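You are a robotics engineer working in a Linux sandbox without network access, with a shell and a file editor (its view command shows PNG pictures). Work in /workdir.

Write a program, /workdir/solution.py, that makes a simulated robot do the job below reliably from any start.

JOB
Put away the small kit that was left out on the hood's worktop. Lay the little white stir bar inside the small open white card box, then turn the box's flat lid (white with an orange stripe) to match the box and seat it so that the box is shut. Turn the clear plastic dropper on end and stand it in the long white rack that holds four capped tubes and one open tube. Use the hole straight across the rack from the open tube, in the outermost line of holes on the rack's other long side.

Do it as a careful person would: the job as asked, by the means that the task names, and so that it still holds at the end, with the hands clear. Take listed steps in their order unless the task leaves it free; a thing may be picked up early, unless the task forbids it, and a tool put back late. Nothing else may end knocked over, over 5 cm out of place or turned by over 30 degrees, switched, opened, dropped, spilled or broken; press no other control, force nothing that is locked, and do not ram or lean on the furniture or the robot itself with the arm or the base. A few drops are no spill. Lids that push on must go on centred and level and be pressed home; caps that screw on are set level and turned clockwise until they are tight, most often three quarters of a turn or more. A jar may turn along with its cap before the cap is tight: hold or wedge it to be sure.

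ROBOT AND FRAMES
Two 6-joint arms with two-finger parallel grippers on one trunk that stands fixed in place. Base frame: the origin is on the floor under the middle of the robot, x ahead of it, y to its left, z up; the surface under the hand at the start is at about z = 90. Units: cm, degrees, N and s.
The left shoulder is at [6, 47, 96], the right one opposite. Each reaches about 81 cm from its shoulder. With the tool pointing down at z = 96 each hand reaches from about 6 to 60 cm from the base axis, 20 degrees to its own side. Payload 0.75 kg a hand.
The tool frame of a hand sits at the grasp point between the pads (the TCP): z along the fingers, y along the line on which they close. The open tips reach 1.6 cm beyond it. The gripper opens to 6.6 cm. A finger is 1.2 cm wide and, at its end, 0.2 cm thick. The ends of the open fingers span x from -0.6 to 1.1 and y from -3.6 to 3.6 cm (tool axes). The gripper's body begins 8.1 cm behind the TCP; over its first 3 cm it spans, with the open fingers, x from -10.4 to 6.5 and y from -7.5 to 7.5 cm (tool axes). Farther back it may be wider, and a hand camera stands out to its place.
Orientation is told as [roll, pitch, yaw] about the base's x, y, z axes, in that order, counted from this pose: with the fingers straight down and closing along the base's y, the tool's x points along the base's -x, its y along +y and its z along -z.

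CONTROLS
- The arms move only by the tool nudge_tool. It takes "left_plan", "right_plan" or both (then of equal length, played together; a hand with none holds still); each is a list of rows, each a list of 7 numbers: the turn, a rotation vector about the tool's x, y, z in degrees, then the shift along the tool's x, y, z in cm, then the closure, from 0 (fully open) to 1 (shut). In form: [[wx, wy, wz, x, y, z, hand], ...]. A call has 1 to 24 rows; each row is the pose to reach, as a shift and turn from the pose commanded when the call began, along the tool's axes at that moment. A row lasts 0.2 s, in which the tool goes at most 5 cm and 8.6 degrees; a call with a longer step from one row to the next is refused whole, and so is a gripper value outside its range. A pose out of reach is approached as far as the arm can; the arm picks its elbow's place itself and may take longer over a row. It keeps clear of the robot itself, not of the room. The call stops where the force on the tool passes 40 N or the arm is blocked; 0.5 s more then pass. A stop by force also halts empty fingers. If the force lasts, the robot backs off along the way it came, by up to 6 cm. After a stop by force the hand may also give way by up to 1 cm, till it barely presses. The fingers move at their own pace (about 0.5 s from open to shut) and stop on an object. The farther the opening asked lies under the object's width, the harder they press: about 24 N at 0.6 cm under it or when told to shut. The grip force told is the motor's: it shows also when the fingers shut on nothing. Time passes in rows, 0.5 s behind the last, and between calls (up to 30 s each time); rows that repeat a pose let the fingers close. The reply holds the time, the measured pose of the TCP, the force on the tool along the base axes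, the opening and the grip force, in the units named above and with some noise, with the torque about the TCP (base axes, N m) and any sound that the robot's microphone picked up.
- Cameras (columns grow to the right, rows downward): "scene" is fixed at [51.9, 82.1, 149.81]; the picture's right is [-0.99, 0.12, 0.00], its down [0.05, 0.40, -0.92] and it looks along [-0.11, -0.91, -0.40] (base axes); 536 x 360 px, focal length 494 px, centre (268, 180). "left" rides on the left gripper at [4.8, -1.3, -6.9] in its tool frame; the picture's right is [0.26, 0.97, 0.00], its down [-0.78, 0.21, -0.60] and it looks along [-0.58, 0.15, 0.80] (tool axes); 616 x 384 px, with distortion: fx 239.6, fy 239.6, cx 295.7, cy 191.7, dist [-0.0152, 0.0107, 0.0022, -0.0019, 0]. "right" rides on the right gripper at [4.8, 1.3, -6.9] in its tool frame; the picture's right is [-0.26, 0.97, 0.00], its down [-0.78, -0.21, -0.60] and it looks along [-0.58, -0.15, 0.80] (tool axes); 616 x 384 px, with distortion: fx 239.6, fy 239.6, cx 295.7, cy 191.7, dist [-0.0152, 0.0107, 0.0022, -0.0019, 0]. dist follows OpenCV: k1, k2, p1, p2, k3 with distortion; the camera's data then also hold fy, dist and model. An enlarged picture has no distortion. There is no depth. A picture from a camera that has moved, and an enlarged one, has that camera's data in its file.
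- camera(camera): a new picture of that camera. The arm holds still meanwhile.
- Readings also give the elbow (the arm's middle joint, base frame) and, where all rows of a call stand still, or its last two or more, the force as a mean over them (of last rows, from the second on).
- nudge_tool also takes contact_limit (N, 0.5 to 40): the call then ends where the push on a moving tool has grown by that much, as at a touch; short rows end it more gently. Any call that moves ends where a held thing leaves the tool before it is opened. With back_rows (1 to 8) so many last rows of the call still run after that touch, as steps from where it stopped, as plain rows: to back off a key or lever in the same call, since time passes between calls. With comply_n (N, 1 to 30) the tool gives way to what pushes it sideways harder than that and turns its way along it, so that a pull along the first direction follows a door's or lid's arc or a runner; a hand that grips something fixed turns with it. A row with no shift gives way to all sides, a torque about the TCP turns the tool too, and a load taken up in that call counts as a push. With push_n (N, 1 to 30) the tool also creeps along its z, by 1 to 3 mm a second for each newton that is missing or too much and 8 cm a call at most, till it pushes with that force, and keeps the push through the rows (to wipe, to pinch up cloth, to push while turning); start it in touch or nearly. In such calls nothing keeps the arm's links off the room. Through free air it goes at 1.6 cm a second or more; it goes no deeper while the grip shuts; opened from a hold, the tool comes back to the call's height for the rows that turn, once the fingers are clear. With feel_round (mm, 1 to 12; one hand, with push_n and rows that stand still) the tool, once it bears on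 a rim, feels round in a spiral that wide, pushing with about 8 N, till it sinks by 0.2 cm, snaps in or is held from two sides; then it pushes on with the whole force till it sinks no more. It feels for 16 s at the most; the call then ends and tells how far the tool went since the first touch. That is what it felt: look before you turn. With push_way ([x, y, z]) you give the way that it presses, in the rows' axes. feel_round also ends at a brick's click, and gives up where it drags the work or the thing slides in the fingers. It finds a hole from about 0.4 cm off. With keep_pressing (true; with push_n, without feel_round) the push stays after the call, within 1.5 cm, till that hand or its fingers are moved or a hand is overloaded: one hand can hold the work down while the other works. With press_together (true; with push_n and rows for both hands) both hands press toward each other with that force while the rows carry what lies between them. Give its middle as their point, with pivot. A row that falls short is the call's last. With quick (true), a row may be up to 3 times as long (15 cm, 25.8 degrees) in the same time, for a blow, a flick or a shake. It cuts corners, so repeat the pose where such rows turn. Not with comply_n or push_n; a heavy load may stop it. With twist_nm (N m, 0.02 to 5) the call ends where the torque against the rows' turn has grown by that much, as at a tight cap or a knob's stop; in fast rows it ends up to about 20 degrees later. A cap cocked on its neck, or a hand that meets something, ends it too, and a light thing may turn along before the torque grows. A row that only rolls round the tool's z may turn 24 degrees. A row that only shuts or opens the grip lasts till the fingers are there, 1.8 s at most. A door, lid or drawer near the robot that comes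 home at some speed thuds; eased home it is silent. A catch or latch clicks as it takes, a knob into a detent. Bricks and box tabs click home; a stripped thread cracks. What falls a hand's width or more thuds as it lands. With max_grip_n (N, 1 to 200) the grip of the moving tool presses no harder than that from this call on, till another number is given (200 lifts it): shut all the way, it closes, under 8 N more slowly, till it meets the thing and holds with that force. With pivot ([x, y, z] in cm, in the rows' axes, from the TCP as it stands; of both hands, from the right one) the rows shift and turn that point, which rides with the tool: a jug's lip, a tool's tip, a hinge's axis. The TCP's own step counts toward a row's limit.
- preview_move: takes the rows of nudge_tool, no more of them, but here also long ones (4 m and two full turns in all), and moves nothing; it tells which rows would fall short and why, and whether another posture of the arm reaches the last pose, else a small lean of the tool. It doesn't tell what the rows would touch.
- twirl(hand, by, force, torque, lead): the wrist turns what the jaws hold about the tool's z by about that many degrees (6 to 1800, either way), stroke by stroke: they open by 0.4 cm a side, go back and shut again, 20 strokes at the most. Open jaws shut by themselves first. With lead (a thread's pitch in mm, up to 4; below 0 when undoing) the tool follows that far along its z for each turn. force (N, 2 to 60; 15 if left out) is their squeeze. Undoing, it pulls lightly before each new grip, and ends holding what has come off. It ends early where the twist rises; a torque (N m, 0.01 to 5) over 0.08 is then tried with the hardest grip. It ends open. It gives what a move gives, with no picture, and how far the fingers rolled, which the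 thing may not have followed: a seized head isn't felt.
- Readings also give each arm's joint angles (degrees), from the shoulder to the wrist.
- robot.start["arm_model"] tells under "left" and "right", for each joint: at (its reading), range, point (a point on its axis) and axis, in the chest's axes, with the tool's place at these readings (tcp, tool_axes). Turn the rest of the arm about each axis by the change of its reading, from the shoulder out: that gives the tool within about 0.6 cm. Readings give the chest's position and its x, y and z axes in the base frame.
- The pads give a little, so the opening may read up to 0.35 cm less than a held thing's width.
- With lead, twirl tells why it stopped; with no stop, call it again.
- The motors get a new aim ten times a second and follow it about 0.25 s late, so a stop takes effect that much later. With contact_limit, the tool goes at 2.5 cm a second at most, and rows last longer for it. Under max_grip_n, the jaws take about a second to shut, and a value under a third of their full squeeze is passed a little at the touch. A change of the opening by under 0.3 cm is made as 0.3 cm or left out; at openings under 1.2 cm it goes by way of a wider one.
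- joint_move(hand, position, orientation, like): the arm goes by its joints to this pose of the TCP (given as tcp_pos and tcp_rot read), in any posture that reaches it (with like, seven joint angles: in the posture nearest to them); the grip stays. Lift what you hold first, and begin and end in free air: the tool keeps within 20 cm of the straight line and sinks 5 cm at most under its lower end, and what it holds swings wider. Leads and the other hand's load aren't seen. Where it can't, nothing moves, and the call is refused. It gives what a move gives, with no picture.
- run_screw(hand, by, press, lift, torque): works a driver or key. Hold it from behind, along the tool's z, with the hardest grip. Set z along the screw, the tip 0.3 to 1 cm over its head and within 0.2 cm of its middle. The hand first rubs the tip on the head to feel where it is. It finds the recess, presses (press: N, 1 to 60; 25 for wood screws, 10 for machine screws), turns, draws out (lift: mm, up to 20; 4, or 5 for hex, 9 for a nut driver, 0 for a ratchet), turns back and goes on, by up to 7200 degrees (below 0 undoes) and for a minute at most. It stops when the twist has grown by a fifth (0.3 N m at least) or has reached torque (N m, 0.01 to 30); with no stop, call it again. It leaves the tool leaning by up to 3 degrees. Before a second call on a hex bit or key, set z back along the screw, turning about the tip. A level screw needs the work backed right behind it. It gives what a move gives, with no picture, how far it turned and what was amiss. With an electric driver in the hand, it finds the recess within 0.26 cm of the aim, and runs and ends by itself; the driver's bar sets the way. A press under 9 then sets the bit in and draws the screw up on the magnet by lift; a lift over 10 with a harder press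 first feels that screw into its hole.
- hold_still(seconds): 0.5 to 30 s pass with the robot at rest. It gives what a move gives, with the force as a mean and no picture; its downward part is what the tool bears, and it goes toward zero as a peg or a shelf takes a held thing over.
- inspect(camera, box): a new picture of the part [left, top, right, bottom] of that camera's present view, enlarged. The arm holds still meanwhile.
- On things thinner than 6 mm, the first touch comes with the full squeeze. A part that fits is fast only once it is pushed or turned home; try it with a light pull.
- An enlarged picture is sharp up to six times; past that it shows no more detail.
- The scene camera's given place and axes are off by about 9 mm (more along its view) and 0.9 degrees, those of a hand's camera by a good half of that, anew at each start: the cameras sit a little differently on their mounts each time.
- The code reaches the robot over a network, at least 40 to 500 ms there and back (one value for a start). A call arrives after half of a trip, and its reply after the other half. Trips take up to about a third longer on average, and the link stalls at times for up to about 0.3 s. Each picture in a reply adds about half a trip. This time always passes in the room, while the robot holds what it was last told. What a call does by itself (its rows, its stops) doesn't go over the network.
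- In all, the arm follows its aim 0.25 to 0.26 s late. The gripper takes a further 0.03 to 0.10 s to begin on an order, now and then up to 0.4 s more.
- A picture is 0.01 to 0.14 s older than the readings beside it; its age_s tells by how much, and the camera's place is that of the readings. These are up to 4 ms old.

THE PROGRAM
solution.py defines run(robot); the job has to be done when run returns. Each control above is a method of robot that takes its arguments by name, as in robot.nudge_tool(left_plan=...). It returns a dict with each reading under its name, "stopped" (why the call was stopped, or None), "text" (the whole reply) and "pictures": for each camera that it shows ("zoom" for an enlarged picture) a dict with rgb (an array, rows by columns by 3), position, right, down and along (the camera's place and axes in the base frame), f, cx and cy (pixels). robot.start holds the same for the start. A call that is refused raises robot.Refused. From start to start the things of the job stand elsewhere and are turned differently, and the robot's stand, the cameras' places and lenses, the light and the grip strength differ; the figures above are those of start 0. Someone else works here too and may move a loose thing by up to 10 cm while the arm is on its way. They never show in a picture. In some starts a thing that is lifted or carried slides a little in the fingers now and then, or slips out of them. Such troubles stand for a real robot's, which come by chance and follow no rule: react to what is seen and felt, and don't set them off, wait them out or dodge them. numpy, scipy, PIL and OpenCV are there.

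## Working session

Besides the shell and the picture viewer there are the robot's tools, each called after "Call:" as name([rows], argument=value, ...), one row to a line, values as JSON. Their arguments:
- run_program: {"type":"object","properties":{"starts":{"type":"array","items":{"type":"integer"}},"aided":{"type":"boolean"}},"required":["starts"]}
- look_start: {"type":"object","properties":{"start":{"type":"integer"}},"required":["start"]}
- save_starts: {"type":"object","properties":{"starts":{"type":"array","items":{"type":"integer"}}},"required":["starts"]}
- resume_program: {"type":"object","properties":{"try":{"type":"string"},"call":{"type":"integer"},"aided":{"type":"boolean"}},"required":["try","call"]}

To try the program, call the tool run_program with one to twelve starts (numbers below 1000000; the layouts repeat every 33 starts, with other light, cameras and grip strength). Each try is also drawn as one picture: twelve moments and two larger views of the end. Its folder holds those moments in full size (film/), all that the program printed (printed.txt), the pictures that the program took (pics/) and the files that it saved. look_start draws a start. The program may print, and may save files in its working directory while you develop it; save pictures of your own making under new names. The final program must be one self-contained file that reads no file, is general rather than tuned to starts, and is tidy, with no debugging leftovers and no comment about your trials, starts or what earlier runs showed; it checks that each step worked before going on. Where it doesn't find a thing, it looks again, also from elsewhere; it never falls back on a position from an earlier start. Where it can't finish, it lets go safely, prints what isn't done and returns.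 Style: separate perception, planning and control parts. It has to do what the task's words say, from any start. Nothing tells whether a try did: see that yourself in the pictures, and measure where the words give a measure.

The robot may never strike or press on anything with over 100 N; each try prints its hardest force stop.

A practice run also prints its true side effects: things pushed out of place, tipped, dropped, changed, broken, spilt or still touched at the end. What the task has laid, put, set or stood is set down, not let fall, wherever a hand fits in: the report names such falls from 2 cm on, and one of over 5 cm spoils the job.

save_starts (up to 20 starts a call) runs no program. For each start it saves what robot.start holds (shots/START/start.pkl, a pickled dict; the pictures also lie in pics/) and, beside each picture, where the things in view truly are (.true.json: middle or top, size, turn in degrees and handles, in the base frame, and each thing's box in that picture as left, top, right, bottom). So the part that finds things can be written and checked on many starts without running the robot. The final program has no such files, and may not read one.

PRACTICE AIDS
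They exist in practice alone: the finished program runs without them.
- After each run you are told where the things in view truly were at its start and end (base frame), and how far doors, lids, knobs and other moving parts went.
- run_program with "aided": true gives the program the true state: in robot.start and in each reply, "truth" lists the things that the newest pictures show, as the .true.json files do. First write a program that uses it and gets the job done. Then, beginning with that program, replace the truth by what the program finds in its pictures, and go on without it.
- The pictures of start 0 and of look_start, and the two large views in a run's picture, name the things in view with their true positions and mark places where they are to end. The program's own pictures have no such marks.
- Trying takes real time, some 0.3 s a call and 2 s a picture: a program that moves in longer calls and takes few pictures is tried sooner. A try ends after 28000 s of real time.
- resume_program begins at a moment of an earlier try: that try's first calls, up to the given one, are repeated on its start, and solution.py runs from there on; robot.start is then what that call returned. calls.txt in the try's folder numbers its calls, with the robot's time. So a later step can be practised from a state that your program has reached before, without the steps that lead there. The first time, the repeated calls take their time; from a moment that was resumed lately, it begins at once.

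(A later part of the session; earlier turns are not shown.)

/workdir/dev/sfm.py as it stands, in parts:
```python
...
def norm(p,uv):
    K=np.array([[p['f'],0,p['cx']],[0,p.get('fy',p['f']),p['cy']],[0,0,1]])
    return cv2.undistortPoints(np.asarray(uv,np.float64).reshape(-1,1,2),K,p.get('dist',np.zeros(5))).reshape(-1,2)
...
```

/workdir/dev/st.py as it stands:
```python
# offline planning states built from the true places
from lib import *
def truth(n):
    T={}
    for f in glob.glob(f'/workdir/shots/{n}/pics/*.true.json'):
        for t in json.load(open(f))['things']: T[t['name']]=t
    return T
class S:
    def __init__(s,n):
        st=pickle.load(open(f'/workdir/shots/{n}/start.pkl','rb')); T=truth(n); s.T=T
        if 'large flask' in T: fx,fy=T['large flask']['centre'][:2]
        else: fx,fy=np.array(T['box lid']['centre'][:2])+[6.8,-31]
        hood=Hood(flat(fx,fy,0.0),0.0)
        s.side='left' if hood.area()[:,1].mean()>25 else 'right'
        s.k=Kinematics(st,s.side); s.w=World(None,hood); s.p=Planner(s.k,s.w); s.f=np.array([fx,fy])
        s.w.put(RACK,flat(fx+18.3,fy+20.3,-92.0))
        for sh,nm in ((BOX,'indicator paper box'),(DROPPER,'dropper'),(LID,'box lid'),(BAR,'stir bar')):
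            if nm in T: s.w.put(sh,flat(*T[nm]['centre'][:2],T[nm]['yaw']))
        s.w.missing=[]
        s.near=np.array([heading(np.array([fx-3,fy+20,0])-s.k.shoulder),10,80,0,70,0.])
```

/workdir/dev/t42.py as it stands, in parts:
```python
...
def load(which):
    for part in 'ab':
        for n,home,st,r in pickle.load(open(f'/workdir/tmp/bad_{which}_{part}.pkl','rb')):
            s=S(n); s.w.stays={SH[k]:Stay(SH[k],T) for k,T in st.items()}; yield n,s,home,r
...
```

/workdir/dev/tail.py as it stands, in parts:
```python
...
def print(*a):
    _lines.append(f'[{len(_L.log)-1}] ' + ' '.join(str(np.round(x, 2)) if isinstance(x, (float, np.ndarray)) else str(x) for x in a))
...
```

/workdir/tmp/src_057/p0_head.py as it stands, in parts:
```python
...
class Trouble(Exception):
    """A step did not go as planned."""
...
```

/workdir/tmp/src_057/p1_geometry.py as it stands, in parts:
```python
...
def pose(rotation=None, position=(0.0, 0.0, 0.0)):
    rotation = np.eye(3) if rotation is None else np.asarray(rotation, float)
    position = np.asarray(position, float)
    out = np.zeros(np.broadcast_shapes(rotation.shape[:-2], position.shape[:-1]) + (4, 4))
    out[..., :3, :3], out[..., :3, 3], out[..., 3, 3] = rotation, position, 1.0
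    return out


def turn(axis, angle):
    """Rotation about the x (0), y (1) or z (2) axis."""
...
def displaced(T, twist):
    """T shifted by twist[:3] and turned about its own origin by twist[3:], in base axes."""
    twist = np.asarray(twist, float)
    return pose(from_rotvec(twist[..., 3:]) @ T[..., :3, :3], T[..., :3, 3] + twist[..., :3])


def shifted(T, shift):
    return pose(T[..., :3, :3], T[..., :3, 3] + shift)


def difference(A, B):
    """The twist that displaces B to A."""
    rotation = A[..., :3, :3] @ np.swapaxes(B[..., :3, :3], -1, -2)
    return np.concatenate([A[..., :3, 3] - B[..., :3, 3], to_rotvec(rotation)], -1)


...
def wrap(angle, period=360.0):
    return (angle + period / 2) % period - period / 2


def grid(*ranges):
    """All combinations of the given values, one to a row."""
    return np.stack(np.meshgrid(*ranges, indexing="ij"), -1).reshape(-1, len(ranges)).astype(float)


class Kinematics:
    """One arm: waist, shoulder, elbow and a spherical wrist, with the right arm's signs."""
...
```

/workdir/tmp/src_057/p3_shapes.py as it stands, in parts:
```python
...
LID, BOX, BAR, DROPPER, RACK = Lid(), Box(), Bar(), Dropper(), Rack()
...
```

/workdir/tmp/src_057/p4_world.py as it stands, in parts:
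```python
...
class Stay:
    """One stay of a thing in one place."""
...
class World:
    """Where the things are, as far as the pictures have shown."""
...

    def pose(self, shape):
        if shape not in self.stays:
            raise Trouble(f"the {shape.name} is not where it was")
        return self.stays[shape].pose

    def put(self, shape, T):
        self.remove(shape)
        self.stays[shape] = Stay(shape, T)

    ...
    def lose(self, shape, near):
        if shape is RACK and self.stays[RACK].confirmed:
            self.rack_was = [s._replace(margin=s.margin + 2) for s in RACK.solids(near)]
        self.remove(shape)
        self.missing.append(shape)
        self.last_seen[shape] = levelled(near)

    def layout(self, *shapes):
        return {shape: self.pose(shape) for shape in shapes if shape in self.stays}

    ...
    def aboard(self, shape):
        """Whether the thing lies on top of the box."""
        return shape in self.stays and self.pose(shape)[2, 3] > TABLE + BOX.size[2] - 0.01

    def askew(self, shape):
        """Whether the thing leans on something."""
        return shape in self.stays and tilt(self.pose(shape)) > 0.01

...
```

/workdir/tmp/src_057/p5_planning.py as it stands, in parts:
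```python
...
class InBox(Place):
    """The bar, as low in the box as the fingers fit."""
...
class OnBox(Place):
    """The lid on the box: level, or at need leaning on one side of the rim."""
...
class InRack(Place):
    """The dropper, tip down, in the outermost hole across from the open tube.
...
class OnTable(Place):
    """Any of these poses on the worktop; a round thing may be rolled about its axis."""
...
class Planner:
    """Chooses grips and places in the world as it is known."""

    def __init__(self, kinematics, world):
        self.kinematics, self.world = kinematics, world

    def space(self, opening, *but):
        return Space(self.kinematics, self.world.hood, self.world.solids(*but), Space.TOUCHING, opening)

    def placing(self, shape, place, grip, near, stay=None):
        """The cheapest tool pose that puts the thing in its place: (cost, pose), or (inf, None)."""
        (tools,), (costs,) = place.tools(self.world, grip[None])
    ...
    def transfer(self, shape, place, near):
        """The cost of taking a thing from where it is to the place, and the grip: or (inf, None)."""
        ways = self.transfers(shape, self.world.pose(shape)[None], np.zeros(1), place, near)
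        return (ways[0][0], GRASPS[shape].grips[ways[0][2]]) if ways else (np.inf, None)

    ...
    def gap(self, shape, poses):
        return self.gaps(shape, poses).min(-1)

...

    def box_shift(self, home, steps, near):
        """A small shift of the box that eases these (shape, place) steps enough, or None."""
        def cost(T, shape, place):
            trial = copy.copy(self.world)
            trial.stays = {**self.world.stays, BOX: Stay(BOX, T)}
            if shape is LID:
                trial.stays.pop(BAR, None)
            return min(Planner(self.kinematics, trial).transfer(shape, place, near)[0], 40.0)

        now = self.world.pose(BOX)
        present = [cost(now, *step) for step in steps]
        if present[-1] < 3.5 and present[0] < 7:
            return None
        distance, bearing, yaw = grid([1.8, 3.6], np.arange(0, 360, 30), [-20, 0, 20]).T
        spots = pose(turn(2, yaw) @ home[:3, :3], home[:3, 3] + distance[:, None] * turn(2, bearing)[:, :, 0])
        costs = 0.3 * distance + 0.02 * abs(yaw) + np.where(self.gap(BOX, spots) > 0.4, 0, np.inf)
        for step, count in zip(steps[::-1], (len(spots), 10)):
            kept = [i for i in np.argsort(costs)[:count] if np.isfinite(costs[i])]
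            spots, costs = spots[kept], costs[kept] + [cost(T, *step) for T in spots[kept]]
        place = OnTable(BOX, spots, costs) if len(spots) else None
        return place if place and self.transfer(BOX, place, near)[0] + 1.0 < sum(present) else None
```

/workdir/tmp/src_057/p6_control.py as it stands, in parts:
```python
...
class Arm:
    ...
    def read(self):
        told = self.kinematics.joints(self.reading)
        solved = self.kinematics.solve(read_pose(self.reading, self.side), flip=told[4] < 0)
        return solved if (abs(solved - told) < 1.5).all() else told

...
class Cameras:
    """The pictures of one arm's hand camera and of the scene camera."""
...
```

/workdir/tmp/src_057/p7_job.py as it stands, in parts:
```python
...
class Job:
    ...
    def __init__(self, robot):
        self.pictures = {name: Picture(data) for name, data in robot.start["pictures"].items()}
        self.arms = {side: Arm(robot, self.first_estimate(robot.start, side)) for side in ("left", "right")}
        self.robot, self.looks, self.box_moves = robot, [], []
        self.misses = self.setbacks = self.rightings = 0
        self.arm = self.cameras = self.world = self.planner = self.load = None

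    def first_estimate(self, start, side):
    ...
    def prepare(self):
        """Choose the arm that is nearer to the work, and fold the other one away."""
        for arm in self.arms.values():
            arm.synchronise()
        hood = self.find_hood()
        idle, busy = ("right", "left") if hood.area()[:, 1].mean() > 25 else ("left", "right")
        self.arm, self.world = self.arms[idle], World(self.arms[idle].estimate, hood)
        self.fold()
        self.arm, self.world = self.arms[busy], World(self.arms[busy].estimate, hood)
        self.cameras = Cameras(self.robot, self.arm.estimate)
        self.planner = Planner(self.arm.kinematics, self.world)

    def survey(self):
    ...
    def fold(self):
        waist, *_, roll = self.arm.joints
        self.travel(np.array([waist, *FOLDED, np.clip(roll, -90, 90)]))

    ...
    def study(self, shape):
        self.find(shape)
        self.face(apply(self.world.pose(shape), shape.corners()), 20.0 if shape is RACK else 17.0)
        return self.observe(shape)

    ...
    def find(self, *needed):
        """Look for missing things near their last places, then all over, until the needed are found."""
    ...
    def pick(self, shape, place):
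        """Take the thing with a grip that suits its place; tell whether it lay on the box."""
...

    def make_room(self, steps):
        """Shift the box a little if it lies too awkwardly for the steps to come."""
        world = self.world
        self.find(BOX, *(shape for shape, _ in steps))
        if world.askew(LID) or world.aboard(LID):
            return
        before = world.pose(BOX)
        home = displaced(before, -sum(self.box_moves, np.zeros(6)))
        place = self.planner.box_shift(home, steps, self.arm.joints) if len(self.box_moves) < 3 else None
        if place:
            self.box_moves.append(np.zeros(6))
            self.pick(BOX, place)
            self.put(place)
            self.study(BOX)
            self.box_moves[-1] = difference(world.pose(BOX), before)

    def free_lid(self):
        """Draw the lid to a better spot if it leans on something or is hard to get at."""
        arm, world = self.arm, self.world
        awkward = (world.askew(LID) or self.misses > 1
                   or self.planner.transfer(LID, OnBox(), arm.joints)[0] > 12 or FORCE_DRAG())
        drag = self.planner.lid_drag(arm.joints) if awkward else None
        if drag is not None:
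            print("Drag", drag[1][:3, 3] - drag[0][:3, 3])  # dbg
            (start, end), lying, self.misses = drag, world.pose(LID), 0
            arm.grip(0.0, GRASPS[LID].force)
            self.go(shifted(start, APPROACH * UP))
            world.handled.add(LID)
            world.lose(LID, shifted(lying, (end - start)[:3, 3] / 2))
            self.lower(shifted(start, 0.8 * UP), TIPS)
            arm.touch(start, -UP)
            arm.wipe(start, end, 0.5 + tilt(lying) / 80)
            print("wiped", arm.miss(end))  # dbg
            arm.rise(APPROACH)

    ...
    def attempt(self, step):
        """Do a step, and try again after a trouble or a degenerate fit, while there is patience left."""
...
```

```bash
cd /workdir/dev; cat > reach2.py <<'E'
from st import *
import time
seen=set()
for n in list(range(1000,1041)):
    try: s=S(n)
    except Exception as e: continue
    if n%33 in seen: continue
    seen.add(n%33)
    b=s.w.pose(BOX)[:3,3] if BOX in s.w.stays else np.zeros(3)
    print(n,n%33,s.side,s.f,b[:2],round(np.linalg.norm((b-s.k.shoulder)[:2]),1))
n=1031
s=S(n)
st=pickle.load(open(f'/workdir/shots/{n}/start.pkl','rb'))
k=Kinematics(st,'left'); p=Planner(k,s.w); near=np.array([-40,10,80,0,70,0.])
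home=s.w.pose(BOX)
for dy in (0,3,5,7,9,10):
    s.w.put(BOX,shifted(home,np.array([0.7,dy,0])))
    t=time.time()
    back=OnTable(BOX,home[None],np.zeros(1))
    print(dy,p.transfer(BAR,InBox(),near)[0],p.transfer(LID,OnBox(),near)[0],p.transfer(BOX,back,near)[0],p.transfer(DROPPER,InRack(),near)[0],time.time()-t)
E
python reach2.py; grep -n "class Hood" -A95 ../src/p3_shapes.py; cat ../dev/tail.py
```

```text
1000 10 right [ 44.8 -21. ] [42.8 -4.9] 55.9
1001 11 right [ 44.8 -36. ] [ 45.4 -14.3] 51.2
1002 12 right [ 49.8 -26. ] [47.  -2.6] 60.4
1003 13 right [ 44.8 -36. ] [32.1 -4.5] 49.9
1004 14 right [ 44.8 -21. ] [33.7 -1.7] 53.1
1005 15 right [ 49.8 -31. ] [41.8 -9. ] 52.2
1006 16 right [ 49.8 -36. ] [ 47.8 -19.7] 49.9
1007 17 right [ 49.8 -41. ] [ 49.  -24.5] 48.5
1008 18 right [ 49.8 -26. ] [37.4 -2.7] 54.3
1009 19 right [ 49.8 -36. ] [ 37.4 -14.8] 45.0
1010 20 right [ 49.8 -36. ] [ 40.6 -12.5] 48.9
1011 21 right [ 54.8 -31. ] [ 56.  -13.7] 60.1
1012 22 right [ 44.8 -21. ] [40.4 -5.8] 53.7
1013 23 right [ 44.8 -31. ] [33.3 -7.3] 48.2
1014 24 right [ 49.8 -36. ] [48.2 -8. ] 57.5
1015 25 right [ 44.8 -36. ] [43.  -5.5] 55.6
1016 26 right [ 49.8 -36. ] [ 49.3 -23.7] 49.2
1017 27 right [ 49.8 -26. ] [40.7 -3.6] 55.6
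1019 29 right [ 49.8 -26. ] [48.7 -5.4] 59.6
1020 30 right [ 49.8 -31. ] [39.2 -9.5] 50.1
1021 31 right [ 44.8 -21. ] [32.6  6.1] 59.4
1022 32 left [44.8 19. ] [40.6 39.8] 35.3
1023 0 right [ 49.8 -36. ] [ 48.1 -19.7] 50.2
1024 1 right [ 44.8 -31. ] [ 47.9 -13.3] 53.8
1025 2 right [ 44.8 -36. ] [ 33.3 -12.7] 43.8
1026 3 right [ 44.8 -36. ] [ 42.8 -10.6] 51.8
1027 4 right [ 54.8 -31. ] [46.5 -8.7] 55.7
1028 5 right [ 44.8 -21. ] [38.7 -1.4] 56.1
1029 6 right [ 49.8 -36. ] [ 48.3 -15.3] 52.9
1030 7 right [ 49.8 -36. ] [ 43.9 -16. ] 49.0
1031 8 right [ 44.8 -21. ] [46.2  9.4] 69.3
1032 9 right [ 44.8 -21. ] [39.9  3.6] 60.9
0 inf inf 0.4895980163385369 inf 1.8693292140960693
3 10.026341828434918 inf 0.48341074204317713 inf 1.8855273723602295
5 8.18297522347865 inf 0.49120881459405913 inf 1.8874940872192383
7 7.257275143453392 12.504982609850645 0.4989410047362094 inf 1.959667682647705
9 5.933255438360083 8.962734747891183 0.5066432188482679 inf 2.0583667755126953
10 5.935766915273408 7.215344752793535 0.5104922043733359 inf 1.9655938148498535
298:class Hood:
299-    """The hood's fixtures, placed by the flask of cyan liquid that stands on the hotplate."""
300-    WORK = np.array([[-15.0, 7.0], [15.0, 46.0]])
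301-    BRINK, FLUSH = -16.0, 2.5       # where the sill begins, and how far it stays level with the worktop
302-    LIQUID = np.concatenate([np.c_[ring(radius, 0, 350, 36), np.full(36, height)]
303-                             for radius, height in [(6.3, 10.3), (4.3, 18.7)]])
304-
305-    def __init__(self, T, doubt):
306-        self.pose, self.doubt = T, doubt
307-
308-    @classmethod
309-    def likeness(cls, picture, T, near):
310-        """The area of the flask's outline that is cyan, less the area that is not, in cm2 at `near`."""
311-        pixels = picture.project(apply(T, cls.LIQUID))
312-        pixels = pixels[pixels[:, 0] > NOWHERE]
313-        if len(pixels) < 3:
314-            return 0.0
315-        inside = np.zeros_like(picture.free, np.uint8)
316-        cv2.fillConvexPoly(inside, cv2.convexHull(np.rint(16 * pixels).astype(np.int32)), 1, shift=4)
317-        inside = (inside > 0) & (picture.free > 0)
318-        votes = np.clip((picture.channel("cyan")[inside] - 15) / 12, -0.7, 1)
319-        return votes.sum() * (np.linalg.norm(picture.eye - near[:3, 3] - 14 * UP) / picture.focal[0]) ** 2
320-
321-    @classmethod
322-    def find(cls, pictures, doubt, near=None):
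323-        """The hood as these pictures show it, or None.
324-
325-        An arm may hide the flask in one of them, and the work beside it has to lie within reach.
326-        """
327-        def support(T, start, least=-np.inf):
328-            return sum(max(cls.likeness(picture, T, start), least) for picture in pictures)
329-
330-        starts = [] if near is None else [near]
331-        for picture in pictures if near is None else []:
332-            for blob in blobs(picture, "cyan", 30, 200):
333-                x, y, _ = picture.at_height(blob.mean(0), TABLE + 14)
334-                starts += [flat(x, y, 0.0)] if 25 < x < 65 and abs(y) < 80 else []
335-        best, merit = None, 30.0
336-        for start in starts:
337-            T = start
338-            for step in (3, 3, 1.5, 1.5, 0.7, 0.7, 0.3, 0.3):
339-                T = max(shifted(T, step * grid([0, -1, 1], [0, -1, 1], [0])), key=lambda T: support(T, start))
340-            score = support(T, T, least=-15.0) - 8 * max(T[0, 3] - 57, 0)
341-            best, merit = (cls(T, doubt), score) if score > merit else (best, merit)
342-        return best
343-
344-    def area(self):
345-        return self.pose[:2, 3] + self.WORK
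346-
347-    def patches(self, with_rack):
348-        """Parts of the worktop, each as points, that one picture apiece can cover."""
349-        parts = [((-14, -1), (10, 25)), ((-14, -1), (25, 40)), ((-2, 11), (25, 40)), ((-2, 11), (10, 25))]
350-        patches = [grid(np.linspace(*x, 3), np.linspace(*y, 3), [0]) for x, y in parts]
351-        patches += [grid([14, 22], [11, 18, 25], [5, 10])] if with_rack else []
352-        patches += [self.LIQUID[::4]] if self.doubt else []
353-        return [apply(self.pose, patch) for patch in patches]
354-
355-    def blanket(self, far, height):
356-        """A layer over the work area that stands for things not yet found."""
357-        return block(self.pose, (self.WORK[0, 0], far), self.WORK[:, 1], (0, height))
358-
359-    def sill(self):
360-        """The shiny strip along the front of the worktop."""
361-        return block(self.pose, (self.BRINK - 7, self.BRINK), (-20, 60), (0, 0.6))
362-
363-    def inside(self, points):
364-        """How far the points are behind the sill."""
365-        return points[..., 0] - self.pose[0, 3] - self.BRINK
366-
367-    def fixtures(self):
368-        """Hotplate, flask, thermometer and stand, then the hood's post."""
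369-        T, axis = self.pose, (0, 0)
370-        return [block(T, (-15.1, 8.7), (-7.9, 7.5), (0, 7.8), margin=0.8),
371-                block(T, axis, axis, (0, 10), (7.6, 7.6), 0.8),
372-                block(T, axis, axis, (10, 13), (6.6, 6.6), 1.2),
373-                block(T, axis, axis, (13, 25), (6.6, 2.2), 1.5),
374-                block(T, axis, axis, (25, 42), (2.2, 2.2), 1.5),
375-                block(T, (0, 9), (-1.5, 1.5), (33, 42), margin=1.5),
376-                block(T, (7.5, 7.5), axis, (0, 50), (0.8, 0.8), 1.5),
377-                block(T, (-19.4, -16.0), (40.5, 43.4), (0, 90), margin=1.5)]
378-
379-    def solids(self):
380-        """The fixtures, and the other apparatus behind the rack and to both sides of the work."""
381-        T = self.pose
382-        others = [block(T, (24, 50), (-60, 100), (0, 80), margin=1.0),
383-                  block(T, (-16, 30), (-42, -19), (0, 36)),
384-                  block(T, (10, 30), (48, 100), (0, 16), margin=1.0)]
385-        return [s._replace(margin=s.margin + self.doubt) for s in self.fixtures() + others]
386-
387-
388-LID, BOX, BAR, DROPPER, RACK = Lid(), Box(), Bar(), Dropper(), Rack()
389-
390-
391-def share_shown(picture, shape, T):
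392-    """The share of the shape's probes that the picture shows."""
393-    return np.average([picture.shows(apply(T, probe.points())).all() for probe in shape.probes],
import pickle, time, traceback
np.set_printoptions(suppress=True, linewidth=170, precision=2)
_run = run
class _Log:
    def __init__(s, robot): s.r = robot; s.log = [('start', {}, robot.start)]; s.Refused = robot.Refused; s.start = robot.start; s.notes = []; s.truth = {}
    def __getattr__(s, n):
        def f(**k):
            r = getattr(s.r, n)(**k); s.log.append((n, k, r))
            for t in r.get('truth', []) or []: s.truth[t['name']] = t
            return r
        return f
_L = None
_lines = []
def print(*a):
    _lines.append(f'[{len(_L.log)-1}] ' + ' '.join(str(np.round(x, 2)) if isinstance(x, (float, np.ndarray)) else str(x) for x in a))
def _wrap(cls, name, after=None):
    f = getattr(cls, name)
    def g(self, *a, **k):
        if after is None: print('>', name, *[getattr(x, 'name', type(x).__name__) for x in a])
        r = f(self, *a, **k)
        if after: after(self, a, r)
        return r
    setattr(cls, name, g)
def _note(job, a, r):
    w = job.world
    _L.notes.append(dict(call=len(_L.log)-1, errors=job.arm.estimate.errors.copy(), stays={s.name: t.pose.copy() for s, t in w.stays.items()}, hood=w.hood.pose,
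                         load=job.load and (job.load.shape.name, job.load.pose), tool=job.arm.tool, side=job.arm.side))
def _obs(job, a, r): _note(job, a, r); print('  observe', a[0].name, r, 'missing', [s.name for s in job.world.missing])
for _n in ('pick', 'set_down', 'let_go', 'press_home', 'study', 'fold'): _wrap(Job, _n)
_wrap(Job, 'observe', _obs); _wrap(Job, 'watch_load', _note)
_wrap(World, 'put', lambda w, a, r: print('  world.put', a[0].name, a[1][:3, 3], heading(a[1][:, 0])))
_wrap(World, 'lose', lambda w, a, r: print('  world.lose', a[0].name))
def run(robot):
    global _L
    import builtins
    _L = _Log(robot); t0 = time.process_time()
    try: _run(_L)
    except Exception: print(traceback.format_exc()); builtins.print(traceback.format_exc()[-400:])
    finally:
        pickle.dump(_L.log, open('log.pkl', 'wb')); pickle.dump(_L.notes, open('notes.pkl', 'wb')); open('trace.txt', 'w').write('\n'.join(_lines) + '\n')
        builtins.print('\n'.join(l[:150] for l in _lines if l.split('] ', 1)[1][:1].isupper())[-500:], f'cpu {time.process_time()-t0:.0f}s calls {len(_L.log)}')
```

```bash
cd /workdir; cat src/p6_control.py
```

```text
# ----------------------------------------------------------------------------------------------
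# Control: making a soft arm with friction go where it is meant to
# ----------------------------------------------------------------------------------------------

def read_pose(reading, side):
    rotation = Rotation.from_euler("xyz", reading[side + "_tcp_rot"], degrees=True).as_matrix()
    return pose(rotation @ DOWN, reading[side + "_tcp_pos"])


def fell_short(reading):
    """Whether a row was out of reach by more than a trifle."""
    gaps = re.findall(r"short by ([\d.]+) cm and ([\d.]+) degrees", reading["text"])
    return "out of reach" in reading["text"] and (
        not gaps or any(float(cm) > 0.5 or float(degrees) > 5 for cm, degrees in gaps))


class Friction:
    """Learns how far each joint's command must lead it: a middle, plus or minus a dead band."""

    def __init__(self, kinematics):
        self.kinematics = kinematics
        self.state = np.array([0, -0.9, 0.2, 0, -0.2, 0] + [0.15, 1.1, 0.45, 0.3, 0.35, 0.25])
        self.doubt = np.diag(np.array([0.2, 0.5, 0.4, 0.3, 0.3, 0.3]
                                      + [0.1, 0.4, 0.2, 0.15, 0.15, 0.15]) ** 2)

    def lead(self, ways):
        return self.state[:6] + ways * self.state[6:]

    def learn(self, command, before, after, ways):
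        moved = after - before
        self.doubt[:6, :6] += np.diag((0.04 + 0.004 * np.minimum(abs(moved), 40)) ** 2)
        surprise = command - after - self.lead(ways)
        told = (ways != 0) & ((moved * ways > 0.3) | (surprise * ways > 0))
        here = self.kinematics.forward(after)
        slope = difference(self.kinematics.forward(after + 0.01 * np.eye(6)), here).T / 0.01
        jitter = np.linalg.pinv(slope) * [0.07, 0.07, 0.07, 0.1, 0.1, 0.1]
        noise = (jitter @ jitter.T + 0.01 * np.eye(6))[np.ix_(told, told)]
        model = np.c_[np.eye(6), np.diag(ways)][told]
        gain = self.doubt @ model.T @ np.linalg.inv(model @ self.doubt @ model.T + noise)
        self.state = self.state + gain @ np.clip(surprise[told], -1.5, 1.5)
        self.doubt = self.doubt - gain @ model @ self.doubt


class Arm:
    """One arm, moved in true joint angles and true poses as far as the estimate knows them."""

    def __init__(self, robot, estimate):
        self.robot, self.estimate, self.kinematics = robot, estimate, estimate.kinematics
        self.side = self.kinematics.side
        self.friction = Friction(self.kinematics)
        self.reading = robot.start
        self.closure, self.snapped = 0.0, False
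        self.command = read_pose(self.reading, self.side)

    @property
    def read(self):
        told = self.kinematics.joints(self.reading)
        solved = self.kinematics.solve(read_pose(self.reading, self.side), flip=told[4] < 0)
        return solved if (abs(solved - told) < 1.5).all() else told

    @property
    def joints(self):
        return self.estimate.true_joints(self.read)

    @property
    def tool(self):
        return self.kinematics.forward(self.joints)

    @property
    def opening(self):
        return self.reading[self.side + "_width"]

    def call(self, control, **arguments):
        """Use one of the robot's controls; Trouble if it is refused or stops short."""
        try:
            self.reading = getattr(self.robot, control)(**arguments)
        except self.robot.Refused as refusal:
            raise Trouble(f"a move was refused ({refusal})") from refusal
        self.snapped |= "snap" in str(self.reading.get("heard"))
        if self.reading["stopped"] or fell_short(self.reading):
            self.command = self.kinematics.forward(self.read + self.friction.lead(0))
            raise Trouble(f"a move was cut short ({self.reading['stopped'] or 'out of reach'})")

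    def synchronise(self):
        """Command the pose that holds the arm where it is, so that the command is known."""
        self.command = self.kinematics.forward(self.read + self.friction.lead(0))
        angles = Rotation.from_matrix(self.command[:3, :3] @ DOWN).as_euler("xyz", degrees=True)
        self.call("joint_move", hand=self.side, position=self.command[:3, 3].tolist(),
                  orientation=angles.tolist(), like=list(self.reading[self.side + "_joint angles"]))

    def send(self, poses, **options):
        """Play commanded tool poses as rows."""
        for first in range(0, len(poses), 24):
            part = poses[first:first + 24]
            steps = difference(inverse(self.command) @ part, np.eye(4))
            rows = np.c_[steps[:, 3:], steps[:, :3], np.full(len(part), self.closure)].tolist()
            self.call("nudge_tool", **{self.side + "_plan": rows}, **options)
            self.command = part[-1]

    def follow(self, way, pace=2.5, learn=True, corners=True):
        """Go through these postures, about `pace` cm to a row, leading each joint's friction."""
        before = last = self.read
        ways, postures = np.zeros(6), []
        for goal in self.estimate.read_joints(np.asarray(way)):
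            step = difference(*self.kinematics.forward([goal, last]))
            length = max(np.linalg.norm(step[:3]), 0.4 * np.linalg.norm(step[3:]),
                         0.5 * abs(goal - last) @ SWING)
            ways = np.where(abs(goal - last) > 0.08, np.sign(goal - last), 0.0)
            postures += postures[-1:] if corners else []
            postures += list(np.linspace(last, goal, 2 + int(length / pace))[1:]
                             + self.friction.lead(ways))
            last = goal
        poses = [self.command]
        for goal in self.kinematics.forward(postures + postures[-1:]):
            step = difference(goal, poses[-1])
            count = 1 + int(max(np.linalg.norm(step[:3]) / 4.5, np.linalg.norm(step[3:]) / 8))
            poses += list(displaced(poses[-1], np.arange(1, count + 1)[:, None] / count * step))
        self.send(np.array(poses[1:]))
        if learn:
            self.friction.learn(postures[-1], before, self.read, ways)

    def line(self, goal, pace=0.8, learn=True):
        """Go straight to a tool pose."""
        step = difference(goal, self.tool)
        count = 1 + int(max(np.linalg.norm(step[:3]) / 2.5, np.linalg.norm(step[3:]) / 6))
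        way = self.kinematics.solve(
            displaced(self.tool, np.arange(1, count + 1)[:, None] / count * step))
        if not np.isfinite(way).all() or abs(way[0] - self.joints).max() > 45:
            raise Trouble("a straight move is out of reach")
        self.follow(way, pace, learn, corners=False)

    def wipe(self, start, end, depth):
        """Slide from one tool pose to another, pressing down as if to go `depth` deeper."""
        step = difference(end, start)
        way = displaced(start, np.linspace(0, step, 2 + int(np.linalg.norm(step[:3]) / 2)))
        self.follow(self.kinematics.solve(shifted(way, -depth * UP)), 0.5, learn=False, corners=False)

    def miss(self, goal, point=TIPS):
        """How far a point of the tool is from its place in the goal pose, and the turn left."""
        return np.r_[apply(goal, point) - apply(self.tool, point), difference(goal, self.tool)[3:]]

    def settle(self, goal, within=0.08, point=TIPS, tries=5):
        """Go to a pose and correct until the point is there, above all sideways."""
        for _ in range(tries):
            self.line(goal)
            miss = self.miss(goal, point)
            if np.linalg.norm(miss[:3] * [1, 1, 0.3]) < within and np.linalg.norm(miss[3:]) < 1.0:
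                return

    def touch(self, goal, way, point=TIPS, lowest=-1.0):
        """Creep along `way` until something bears or the `lowest` height over the goal; the height."""
        height = np.inf
        for depth in np.arange(-0.25, 1.0, 0.25):
            self.line(shifted(goal, depth * way), pace=0.4, learn=False)
            before, height = height, -self.miss(goal, point)[2]
            if height < lowest or (depth > 0 and before - height < 0.08):
                break
        return height

    def rise(self, height):
        """Go straight up, or as near to that as the arm reaches, and take up a known command there."""
        for way in (UP, unit(UP - self.tool[:3, 2]), -self.tool[:3, 2]):
            if np.isfinite(self.kinematics.solve(shifted(self.tool, 1.3 * height * way))).all():
                self.line(shifted(self.tool, height * way), learn=False)
                break
        self.synchronise()

    def relax(self):
        """Stop pressing, without moving."""
        self.line(self.tool, learn=False)

    def grip(self, opening, force=None):
        """Move the fingers and wait for them."""
        closure = float(np.clip(1 - opening / FULL_OPENING, 0, 1))
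        if closure or self.closure:
            self.closure = closure
            self.send(np.repeat(self.command[None], 5, axis=0), **({"max_grip_n": force} if force else {}))


class Cameras:
    """The pictures of one arm's hand camera and of the scene camera."""

    def __init__(self, robot, estimate):
        self.robot, self.estimate, self.side = robot, estimate, estimate.kinematics.side

    def hand(self):
        picture = Picture(self.robot.camera(camera=self.side)["pictures"][self.side])
        picture.view = View(self.estimate.kinematics.solve(picture.told @ inverse(self.estimate.told_mount)))
        return self.estimate.aim(picture)

    def scene(self):
        picture = Picture(self.robot.camera(camera="scene")["pictures"]["scene"])
        picture.view = self.estimate.scene
        return self.estimate.aim(picture)

    def closer(self, picture, points, pad=14):
        """An enlarged picture of the part that shows these points; None if that gains little.

        It gets its own exposure, so it also helps against glare.
        """
        pixels, size = picture.project(points), np.array([picture.width, picture.height])
        low, high = np.clip([pixels.min(0) - pad, pixels.max(0) + pad], 0, size)
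        half = size / 2 * max(1 / 6, *((high - low) / size))
        if half[0] > size[0] * (0.45 if picture.glared(points) else 0.33) or (high <= low).any():
            return None
        middle = np.clip((low + high) / 2, half, size - half)
        reply = self.robot.inspect(camera="scene" if picture.view.joints is None else self.side,
                                   box=[int(v) for v in np.r_[middle - half, middle + half]])
        enlarged = Picture(reply["pictures"]["zoom"])
        enlarged.view = picture.view
        return self.estimate.aim(enlarged)
```

```bash
cd /workdir; cat > /tmp/edit.py <<'E'
import re
def sub(path, old, new):
    s=open(path).read(); assert s.count(old)==1, (path, old[:60], s.count(old)); open(path,'w').write(s.replace(old,new))
p='src/p5_planning.py'
s=open(p).read()
i=s.index('    def box_shift(')
s=s[:i]+'''    def step_cost(self, box, shape, place, near):
        """The cost of taking a thing to its place if the box lay in that pose."""
        trial = copy.copy(self.world)
        trial.stays = {**self.world.stays, BOX: Stay(BOX, box)}
        if shape is LID:
            trial.stays.pop(BAR, None)
        return min(Planner(self.kinematics, trial).transfer(shape, place, near)[0], self.HOPELESS)

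    def box_spots(self, home, distances, steps, near):
        """The best poses for the box at these distances from `home`, and what the steps cost there."""
        distance, bearing, yaw = grid(distances, np.arange(0, 360, 30), [-20, 0, 20]).T
        spots = pose(turn(2, yaw) @ home[:3, :3], home[:3, 3] + distance[:, None] * turn(2, bearing)[:, :, 0])
        costs = (0.3 * distance + 8 * (distance > 4) + 0.02 * abs(yaw)
                 + np.where(self.gap(BOX, spots) > 0.4, 0, np.inf))
        for step, count in zip(steps[::-1], (len(spots), 10)):
            kept = [i for i in np.argsort(costs)[:count] if np.isfinite(costs[i])]
            spots, costs = spots[kept], costs[kept] + [self.step_cost(T, *step, near) for T in spots[kept]]
        return spots, costs

    def box_shift(self, home, steps, near):
        """A small shift of the box that eases these (shape, place) steps enough, or None."""
        present = [self.step_cost(self.world.pose(BOX), *step, near) for step in steps]
        if present[-1] < 3.5 and present[0] < 7:
            return None
        spots, costs = self.box_spots(home, [1.8, 3.6], steps, near)
        place = OnTable(BOX, spots, costs) if len(spots) else None
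        return place if place and self.transfer(BOX, place, near)[0] + 1.0 < sum(present) else None

    def box_return(self, home, steps, near):
        """A place near `home` for a box that lies where one of the steps cannot be done, or None."""
        if all(self.step_cost(self.world.pose(BOX), *step, near) < self.HOPELESS for step in steps):
            return None
        spots, costs = self.box_spots(home, [1.8, 3.6, 7.0, 11.0], steps, near)
        usable = costs < self.HOPELESS
        return OnTable(BOX, spots[usable], costs[usable]) if usable.any() else None
'''
open(p,'w').write(s)
sub(p,'''    """Chooses grips and places in the world as it is known."""
''','''    """Chooses grips and places in the world as it is known."""
    HOPELESS = 40.0
''')
sub('src/p4_world.py','''    def pose(self, shape):
        if shape not in self.stays:
''','''    def lent(self, estimate):
        """A copy for another arm, which goes by its own sightings."""
        world = copy.copy(self)
        world.estimate, world.stays = estimate, {shape: copy.copy(stay) for shape, stay in self.stays.items()}
        world.missing, world.last_seen, world.refuted = list(self.missing), dict(self.last_seen), []
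        return world

    def pose(self, shape):
        if shape not in self.stays:
''')
p='src/p7_job.py'
sub(p,'''        self.arm = self.cameras = self.world = self.planner = self.load = None
''','''        self.arm = self.cameras = self.world = self.planner = self.load = self.box_origin = None
''')
sub(p,'''        self.arm, self.world = self.arms[idle], World(self.arms[idle].estimate, hood)
        self.fold()
        self.arm, self.world = self.arms[busy], World(self.arms[busy].estimate, hood)
        self.cameras = Cameras(self.robot, self.arm.estimate)
        self.planner = Planner(self.arm.kinematics, self.world)
''','''        self.engage(self.arms[idle], World(self.arms[idle].estimate, hood))
        self.fold()
        self.engage(self.arms[busy], World(self.arms[busy].estimate, hood))

    def engage(self, arm, world):
        self.arm, self.world = arm, world
        self.cameras, self.planner = Cameras(self.robot, arm.estimate), Planner(arm.kinematics, world)
''')
s=open(p).read()
i=s.index('    def make_room('); j=s.index('    def free_lid(')
s=s[:i]+'''    def move_box(self, place):
        self.pick(BOX, place)
        self.put(place)
        self.study(BOX)

    def move_box_with_other_arm(self, place):
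        """Fold this arm away while the other one looks at the things and moves the box."""
        arm, world = self.arm, self.world
        helper, = (other for other in self.arms.values() if other is not arm)
        self.fold()
        lent = world.lent(helper.estimate)
        self.engage(helper, lent)
        try:
            self.attempt(self.survey)
            self.attempt(lambda: self.move_box(place))
        finally:
            self.attempt(self.withdraw)
            self.engage(arm, world)
            world.lose(BOX, lent.layout(BOX).get(BOX, world.pose(BOX)))

    def make_room(self, steps):
        """Shift the box a little if it lies awkwardly for the steps to come; bring it back if out of reach."""
        world, planner = self.world, self.planner
        self.find(BOX, *(shape for shape, _ in steps))
        if world.askew(LID) or world.aboard(LID) or len(self.box_moves) > 3:
            return
        before, near = world.pose(BOX), self.arm.joints
        if self.box_origin is None:
            self.box_origin = before[:3, 3]
        home = displaced(before, -sum(self.box_moves, np.zeros(6)))
        place = planner.box_shift(home, steps, near)
        if place is None:
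            home = pose(before[:3, :3], self.box_origin)
            place = planner.box_return(home, steps, near)
        if place:
            self.box_moves.append(np.zeros(6))
            if np.isfinite(planner.transfer(BOX, place, near)[0]):
                self.move_box(place)
            else:
                self.move_box_with_other_arm(place)
                self.study(BOX)
            self.box_moves[-1] = BOX_MOVE

'''+s[j:]
open(p,'w').write(s)
E
python /tmp/edit.py; grep -n "def difference" -A8 src/p1_geometry.py; grep -n "def displaced" -A8 src/p1_geometry.py; grep -n "def pose" -A10 src/p1_geometry.py; cat src/p0_head.py
```

```text
68:def difference(A, B):
69-    """The twist that displaces B to A."""
70-    rotation = A[..., :3, :3] @ np.swapaxes(B[..., :3, :3], -1, -2)
71-    return np.concatenate([A[..., :3, 3] - B[..., :3, 3], to_rotvec(rotation)], -1)
72-
73-
74-def heading(vector):
75-    return np.degrees(np.arctan2(vector[..., 1], vector[..., 0]))
76-
58:def displaced(T, twist):
59-    """T shifted by twist[:3] and turned about its own origin by twist[3:], in base axes."""
60-    twist = np.asarray(twist, float)
61-    return pose(from_rotvec(twist[..., 3:]) @ T[..., :3, :3], T[..., :3, 3] + twist[..., :3])
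62-
63-
64-def shifted(T, shift):
65-    return pose(T[..., :3, :3], T[..., :3, 3] + shift)
66-
17:def pose(rotation=None, position=(0.0, 0.0, 0.0)):
18-    rotation = np.eye(3) if rotation is None else np.asarray(rotation, float)
19-    position = np.asarray(position, float)
20-    out = np.zeros(np.broadcast_shapes(rotation.shape[:-2], position.shape[:-1]) + (4, 4))
21-    out[..., :3, :3], out[..., :3, 3], out[..., 3, 3] = rotation, position, 1.0
22-    return out
23-
24-
25-def turn(axis, angle):
26-    """Rotation about the x (0), y (1) or z (2) axis."""
27-    angle = np.radians(angle)
"""Put a small kit away: the stir bar into its box, the lid onto the box, the dropper into the rack.

Perception finds the things by their shapes and colours, and from the same sightings learns how far the
arm and its camera are from where they are read. Planning picks looks, grips and free ways among what is
known. Control moves the soft arm against its friction. The job ties these together, checks each step,
and tries again where something has slipped, moved or come out wrong.
"""

import copy
import re
from typing import NamedTuple

import cv2
import numpy as np
from scipy.sparse.csgraph import dijkstra
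from scipy.spatial.transform import Rotation


class Trouble(Exception):
    """A step did not go as planned."""


class Missing(Trouble):
    """A thing was not found, though it was looked for all over."""
```

```bash
cd /workdir; grep -n "def wrap" -A4 src/p1_geometry.py; cat > /tmp/edit2.py <<'E'
def sub(path, old, new):
    s=open(path).read(); assert s.count(old)==1, (path, old[:60], s.count(old)); open(path,'w').write(s.replace(old,new))
p='src/p7_job.py'
sub(p,'''        self.robot, self.looks, self.box_moves = robot, [], []
        self.misses = self.setbacks = self.rightings = 0
''','''        self.robot, self.looks, self.box_offset = robot, [], np.zeros(6)
        self.misses = self.setbacks = self.rightings = self.box_moves = 0
''')
s=open(p).read()
i=s.index('    def move_box('); j=s.index('    def free_lid(')
s=s[:i]+'''    def move_box(self, place):
        self.pick(BOX, place)
        self.put(place)

    def have_box_moved(self, place):
        """Fold this arm away while the other one learns its own errors and moves the box."""
        arm, world = self.arm, self.world
        helper, = (other for other in self.arms.values() if other is not arm)
        if Planner(helper.kinematics, world).transfer(BOX, place, helper.joints)[1] is None:
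            self.study(BOX)
            raise Trouble("neither arm can take the box")
        self.fold()
        lent = world.lent(helper.estimate)
        self.engage(helper, lent)
        try:
            self.attempt(self.survey)
            self.attempt(lambda: self.move_box(place))
        finally:
            self.attempt(self.withdraw)
            self.engage(arm, world)
            world.lose(BOX, lent.layout(BOX).get(BOX, world.pose(BOX)))

    def make_room(self, steps):
        """Shift the box a little if it lies awkwardly for the steps to come, or back if out of reach."""
        world, planner = self.world, self.planner
        self.find(BOX, *(shape for shape, _ in steps))
        if world.askew(LID) or world.aboard(LID) or self.box_moves > 3:
            return
        lying, near = world.pose(BOX), self.arm.joints
        if self.box_origin is None:
            self.box_origin = lying[:3, 3]
        home = displaced(lying, -self.box_offset)
        place = planner.box_shift(home, steps, near)
        if place is None:
            home = pose(lying[:3, :3], self.box_origin)
            place = planner.box_return(home, steps, near)
        if place:
            self.box_moves += 1
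            within_reach = planner.transfer(BOX, place, near)[1] is not None
            (self.move_box if within_reach else self.have_box_moved)(place)
            self.study(BOX)
            self.box_offset = difference(world.pose(BOX), home)
            self.box_offset[5] = wrap(self.box_offset[5], 180)

'''+s[j:]
open(p,'w').write(s)
E
python /tmp/edit2.py; python dev/build.py
```

```text
82:def wrap(angle, period=360.0):
83-    return (angle + period / 2) % period - period / 2
84-
85-
86-def grid(*ranges):
2621 lines
```

Call:
run_program(starts=[140])

```text
start 140: the program ran to its end; ended at 515 s after 298 calls; force stops 0; side effects: none; picture: runs/058_start140/film.png
truly, at the start (base frame, cm): stir bar middle [41.8, -8.4, 90.5], turned 148.0 degrees; indicator paper box middle [46.2, 9.4, 91.3], turned -3.0 degrees; dropper middle [48.9, -1.9, 90.7], turned -93.0 degrees; sample rack front hole top [60.2, -1.5, 90.5], turned -92.0 degrees; heat knob middle [32.9, -16.5, 96.6], turned to 0.0 degrees (shut 0.0, open 270.0); large flask middle [44.8, -21.0, 110.1], turned -104.0 degrees; thermometer middle [44.8, -21.4, 116.6], turned -135.0 degrees; rubber stopper middle [61.0, 32.0, 103.7], turned -60.0 degrees; stir knob middle [32.9, -26.0, 96.6], turned to 90.0 degrees (shut 0.0, open 270.0); box lid middle [38.0, 10.0, 90.1], turned -90.0 degrees; hotplate stirrer middle [41.3, -21.2, 115.0], turned -90.0 degrees; small flask middle [61.0, 32.0, 96.8], turned -60.0 degrees; mixer switch middle [65.1, 42.6, 92.9], turned to -11.0 degrees (shut -11.0, open 11.0); tube cap middle [65.8, -7.4, 99.9], turned -70.0 degrees; tube cap middle [65.7, -9.3, 99.9], turned -115.0 degrees; tube cap middle [65.8, -5.5, 99.9], turned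 -105.0 degrees
truly, at the end (base frame, cm): indicator paper box middle [46.5, 8.0, 91.3], turned 19.0 degrees; dropper middle [59.5, -0.9, 98.3], turned -87.0 degrees; sample rack front hole top [60.1, -1.4, 90.5], turned -91.0 degrees; stir knob middle [32.9, -26.0, 96.6], turned to 90.0 degrees (shut 0.0, open 270.0); funnel clamp middle [38.7, -62.1, 111.0], turned -131.0 degrees; heat knob middle [32.9, -16.5, 96.6], turned to 0.0 degrees (shut 0.0, open 270.0); funnel adaptor middle [41.2, -59.3, 107.9], turned -131.0 degrees; hotplate power switch middle [39.9, -29.2, 92.9], turned to 11.0 degrees (shut -11.0, open 11.0); stand clamp jaw middle [42.7, -57.4, 110.9], turned to 0.3 degrees (shut 0.0, open 55.0); filter funnel middle [41.5, -58.7, 118.7], turned -104.0 degrees; large flask middle [44.8, -21.0, 110.1], turned -104.0 degrees; thermometer middle [44.8, -21.4, 116.6], turned -135.0 degrees; filter flask middle [41.9, -58.6, 99.6], turned -131.0 degrees; stand clamp thumb screw middle [45.7, -59.2, 111.0], turned to 0.0 degrees (shut 0.0, open 720.0); hotplate stirrer middle [41.3, -21.2, 115.0], turned -90.0 degrees; retort stand middle [42.9, -56.5, 121.0], turned -90.0 degrees
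truly, parts that move: heat knob turns from 0 (shut) to 270 (open) degrees: 0 at the start, 0 to 0 on the way, 0 at the end; stir knob turns from 0 (shut) to 270 (open) degrees: 90 at the start, 90 to 90 on the way, 90 at the end; mixer switch turns from -11 (shut) to 11 (open) degrees: -11 at the start, -11 to -11 on the way, -11 at the end; stand clamp jaw turns from 0 (shut) to 55 (open) degrees: 0.3 at the start, 0.3 to 0.3 on the way, 0.3 at the end; hotplate power switch turns from -11 (shut) to 11 (open) degrees: 11 at the start, 11 to 11 on the way, 11 at the end; stand clamp thumb screw turns from 0 (shut) to 720 (open) degrees: 0 at the start, 0 to 0 on the way, 0 at the end
[141] Trying again: a move was cut short (stopped in row 11 (right hand): the held thing left the tool; the commanded pose is now the measured one).
[149] Drag [ 0.52  2.44 -0.42] cpu 66s calls 299
```

```bash
cd /workdir; cut -c1-150 runs/058_start140/trace.txt | sed -n 1,150p
```

```text
[2] > fold
[2] travel 3
[4] travel 2
[6] travel 2
[8] travel 2
[12] travel 2
[14] travel 2
[16] travel 3
[19]   world.put lid [37.74 10.09 90.  ] -93.0
[19]   world.put rack [63.2  -0.99 90.  ] -92.0
[19]   world.put box [46.25  9.06 90.  ] 178.0
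[19]   world.put stir bar [41.91 -8.78 90.  ] 147.0
[19]   world.put dropper [49.23 -1.88 90.  ] -94.9
[19] > study rack
[19] travel 3
[22]   observe rack True missing []
[22] > study rack
[22] travel 2
[25]   observe rack True missing []
[25] > study dropper
[25] travel 2
[29]   observe dropper True missing []
[29] > study lid
[29] travel 2
[32]   observe lid True missing []
[32] > study box
[32] travel 2
[35]   observe box True missing []
[35] > pick box OnTable
[35] travel 2
[38]   observe box True missing []
[39] travel 2
[42]   observe box True missing []
[50] touch 0.0 [ 0.03 -0.02 -0.07 -0.04 -0.1  -0.05]
[51] width 0.29
[52] > set_down OnTable
[52] travel low
[58] above [-0.04 -0.03 -0.75 -0.06  0.19 -0.22]
[61] touch 0.01 [-0.08 -0.14 -0.01 -0.5   0.2   0.08]
[62] > let_go OnTable ndarray
[64]   world.put box [46.41  7.4  90.  ] -162.45
[65] > study box
[65] travel 2
[70]   observe box True missing []
[70] > pick stir bar InBox
[71] travel 2
[75]   world.put stir bar [41.84 -8.67 90.  ] 148.3
[75]   observe stir bar True missing []
[76]   observe box False missing []
[76] > study box
[76] travel 2
[80]   observe box True missing []
[81] travel 2
[84]   observe stir bar True missing []
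[92] touch 0.15 [-0.04 -0.07 -0.15  0.01  0.16 -0.18]
[93] width 0.91
[94] > set_down InBox
[94] travel low
[97]   observe box True missing []
[97] travel low
[100]   observe box True missing []
[110] above [-0.01 -0.07 -0.05 -0.15 -0.09 -0.03]
[110] touch 0.0 [-0.01 -0.07 -0.05 -0.15 -0.09 -0.03]
[110] > let_go InBox ndarray
[113] > study box
[113] travel 3
[117]   observe box True missing []
[119] > pick lid OnBox
[119] travel 2
[122]   observe lid True missing []
[124]   observe box True missing []
[125] travel 2
[128]   observe lid True missing []
[136] touch 0.14 [-0.01 -0.09 -0.14 -0.15 -0.08  0.1 ]
[137] width 4.12
[139] held [-0.04  0.01  0.13 -0.33 -0.15 -0.6 ] [13.15 12.15 13.27 12.13 13.35]
[139] > set_down OnBox bool
[139] travel low
[141] Trying again: a move was cut short (stopped in row 11 (right hand): the held thing left the tool; the commanded pose is now the measured one).
[141]   world.lose lid
[143] travel 2
[146] travel 2
[149] fallen 0.85 [37.7  11.33 90.44] 3.29
[149]   world.put lid [37.7  11.33 90.44] -147.05
[149] Drag [ 0.52  2.44 -0.42]
[150] travel 2
[151]   world.lose lid
[157] wiped [-0.09 -0.07 -0.16 -0.51  0.31  0.11]
[159] travel 2
[163] travel 2
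[167] fallen 0.83 [38.32 13.54 90.07] 1.45
[167]   world.put lid [38.32 13.54 90.  ] -147.21
[167] > pick lid OnBox
[167] travel 2
[170]   observe lid True missing []
[172]   observe box True missing []
[173] travel 2
[176]   observe lid True missing []
[184] touch 0.14 [ 0.07 -0.12 -0.14 -0.06  0.5  -0.11]
[185] width 4.12
[187] held [-0.    0.02  0.08 -0.15 -0.29  0.11] [15.39 14.39 14.42 14.04 14.27]
[187] > set_down OnBox bool
[187] travel low
[189] held [-0.01  0.   -0.   -0.24 -0.04  0.44] [14.19 13.3  11.2  10.95 13.19]
[191]   observe box True missing []
[191] travel low
[193] held [ 0.01  0.   -0.01 -0.04  0.07 -0.01] [15.89 14.57 14.89 14.81 14.78]
[195]   observe box False missing []
[197] above [-0.03 -0.02 -0.49 -0.1   0.12 -0.02]
[200] touch 0.11 [-0.05 -0.13 -0.11 -0.26  0.49 -0.21]
[200] > press_home ndarray
[201] pressed [-0.14 -0.23  0.1  -0.63  1.11 -0.35] True
[202] > let_go OnBox ndarray
[204]   world.put lid [46.77  7.79 92.7 ] -161.74
[205] > pick dropper OnTable
[206] travel 2
[208]   world.put dropper [49.08 -1.79 90.  ] -93.58
[209]   observe dropper True missing []
[210] travel 2
[213]   observe dropper True missing []
[225] touch -0.02 [-0.04  0.06  0.02  0.16  0.1  -0.4 ]
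[226] width 0.63
[228] held [ 0.    0.05 -0.    0.    0.    0.14] [0.33 0.33]
[228] > set_down OnTable
[228] travel low
[231] above [-0.04 -0.02 -0.58 -0.05  0.05 -0.18]
[235] touch -0.04 [-0.1  -0.12  0.04 -0.67  0.27  0.03]
[236] > let_go OnTable ndarray
[238]   world.put dropper [38.93 -2.65 90.  ] -44.65
[239] > pick dropper InRack
[240] travel 3
[242]   observe dropper True missing []
[243] travel 2
[245]   observe dropper True missing []
[254] touch 0.09 [ 0.04 -0.09 -0.09  0.1   0.36 -0.3 ]
[255] width 0.63
[257] held [ 0.    0.02 -0.    0.    0.   -0.04] [0.35 0.36]
[257] > set_down InRack
[257] travel low
[261]   observe rack True missing []
[261] travel low
[263]   observe rack False missing []
[277] above [-0.01 -0.03 -0.91 -0.3   0.12  0.05]
[280] touch 0.08 [-0.05 -0.06 -0.08 -0.3   0.23  0.01]
[283] nestled [ 0.03  0.23 -0.36  0.43 -0.15  0.11]
[288] > let_go InRack ndarray
[292] travel 2
[294] travel 2
[296] standing 0.46855533 [-0.5  0.5] [-1.37  3.43]
[296] > fold
```

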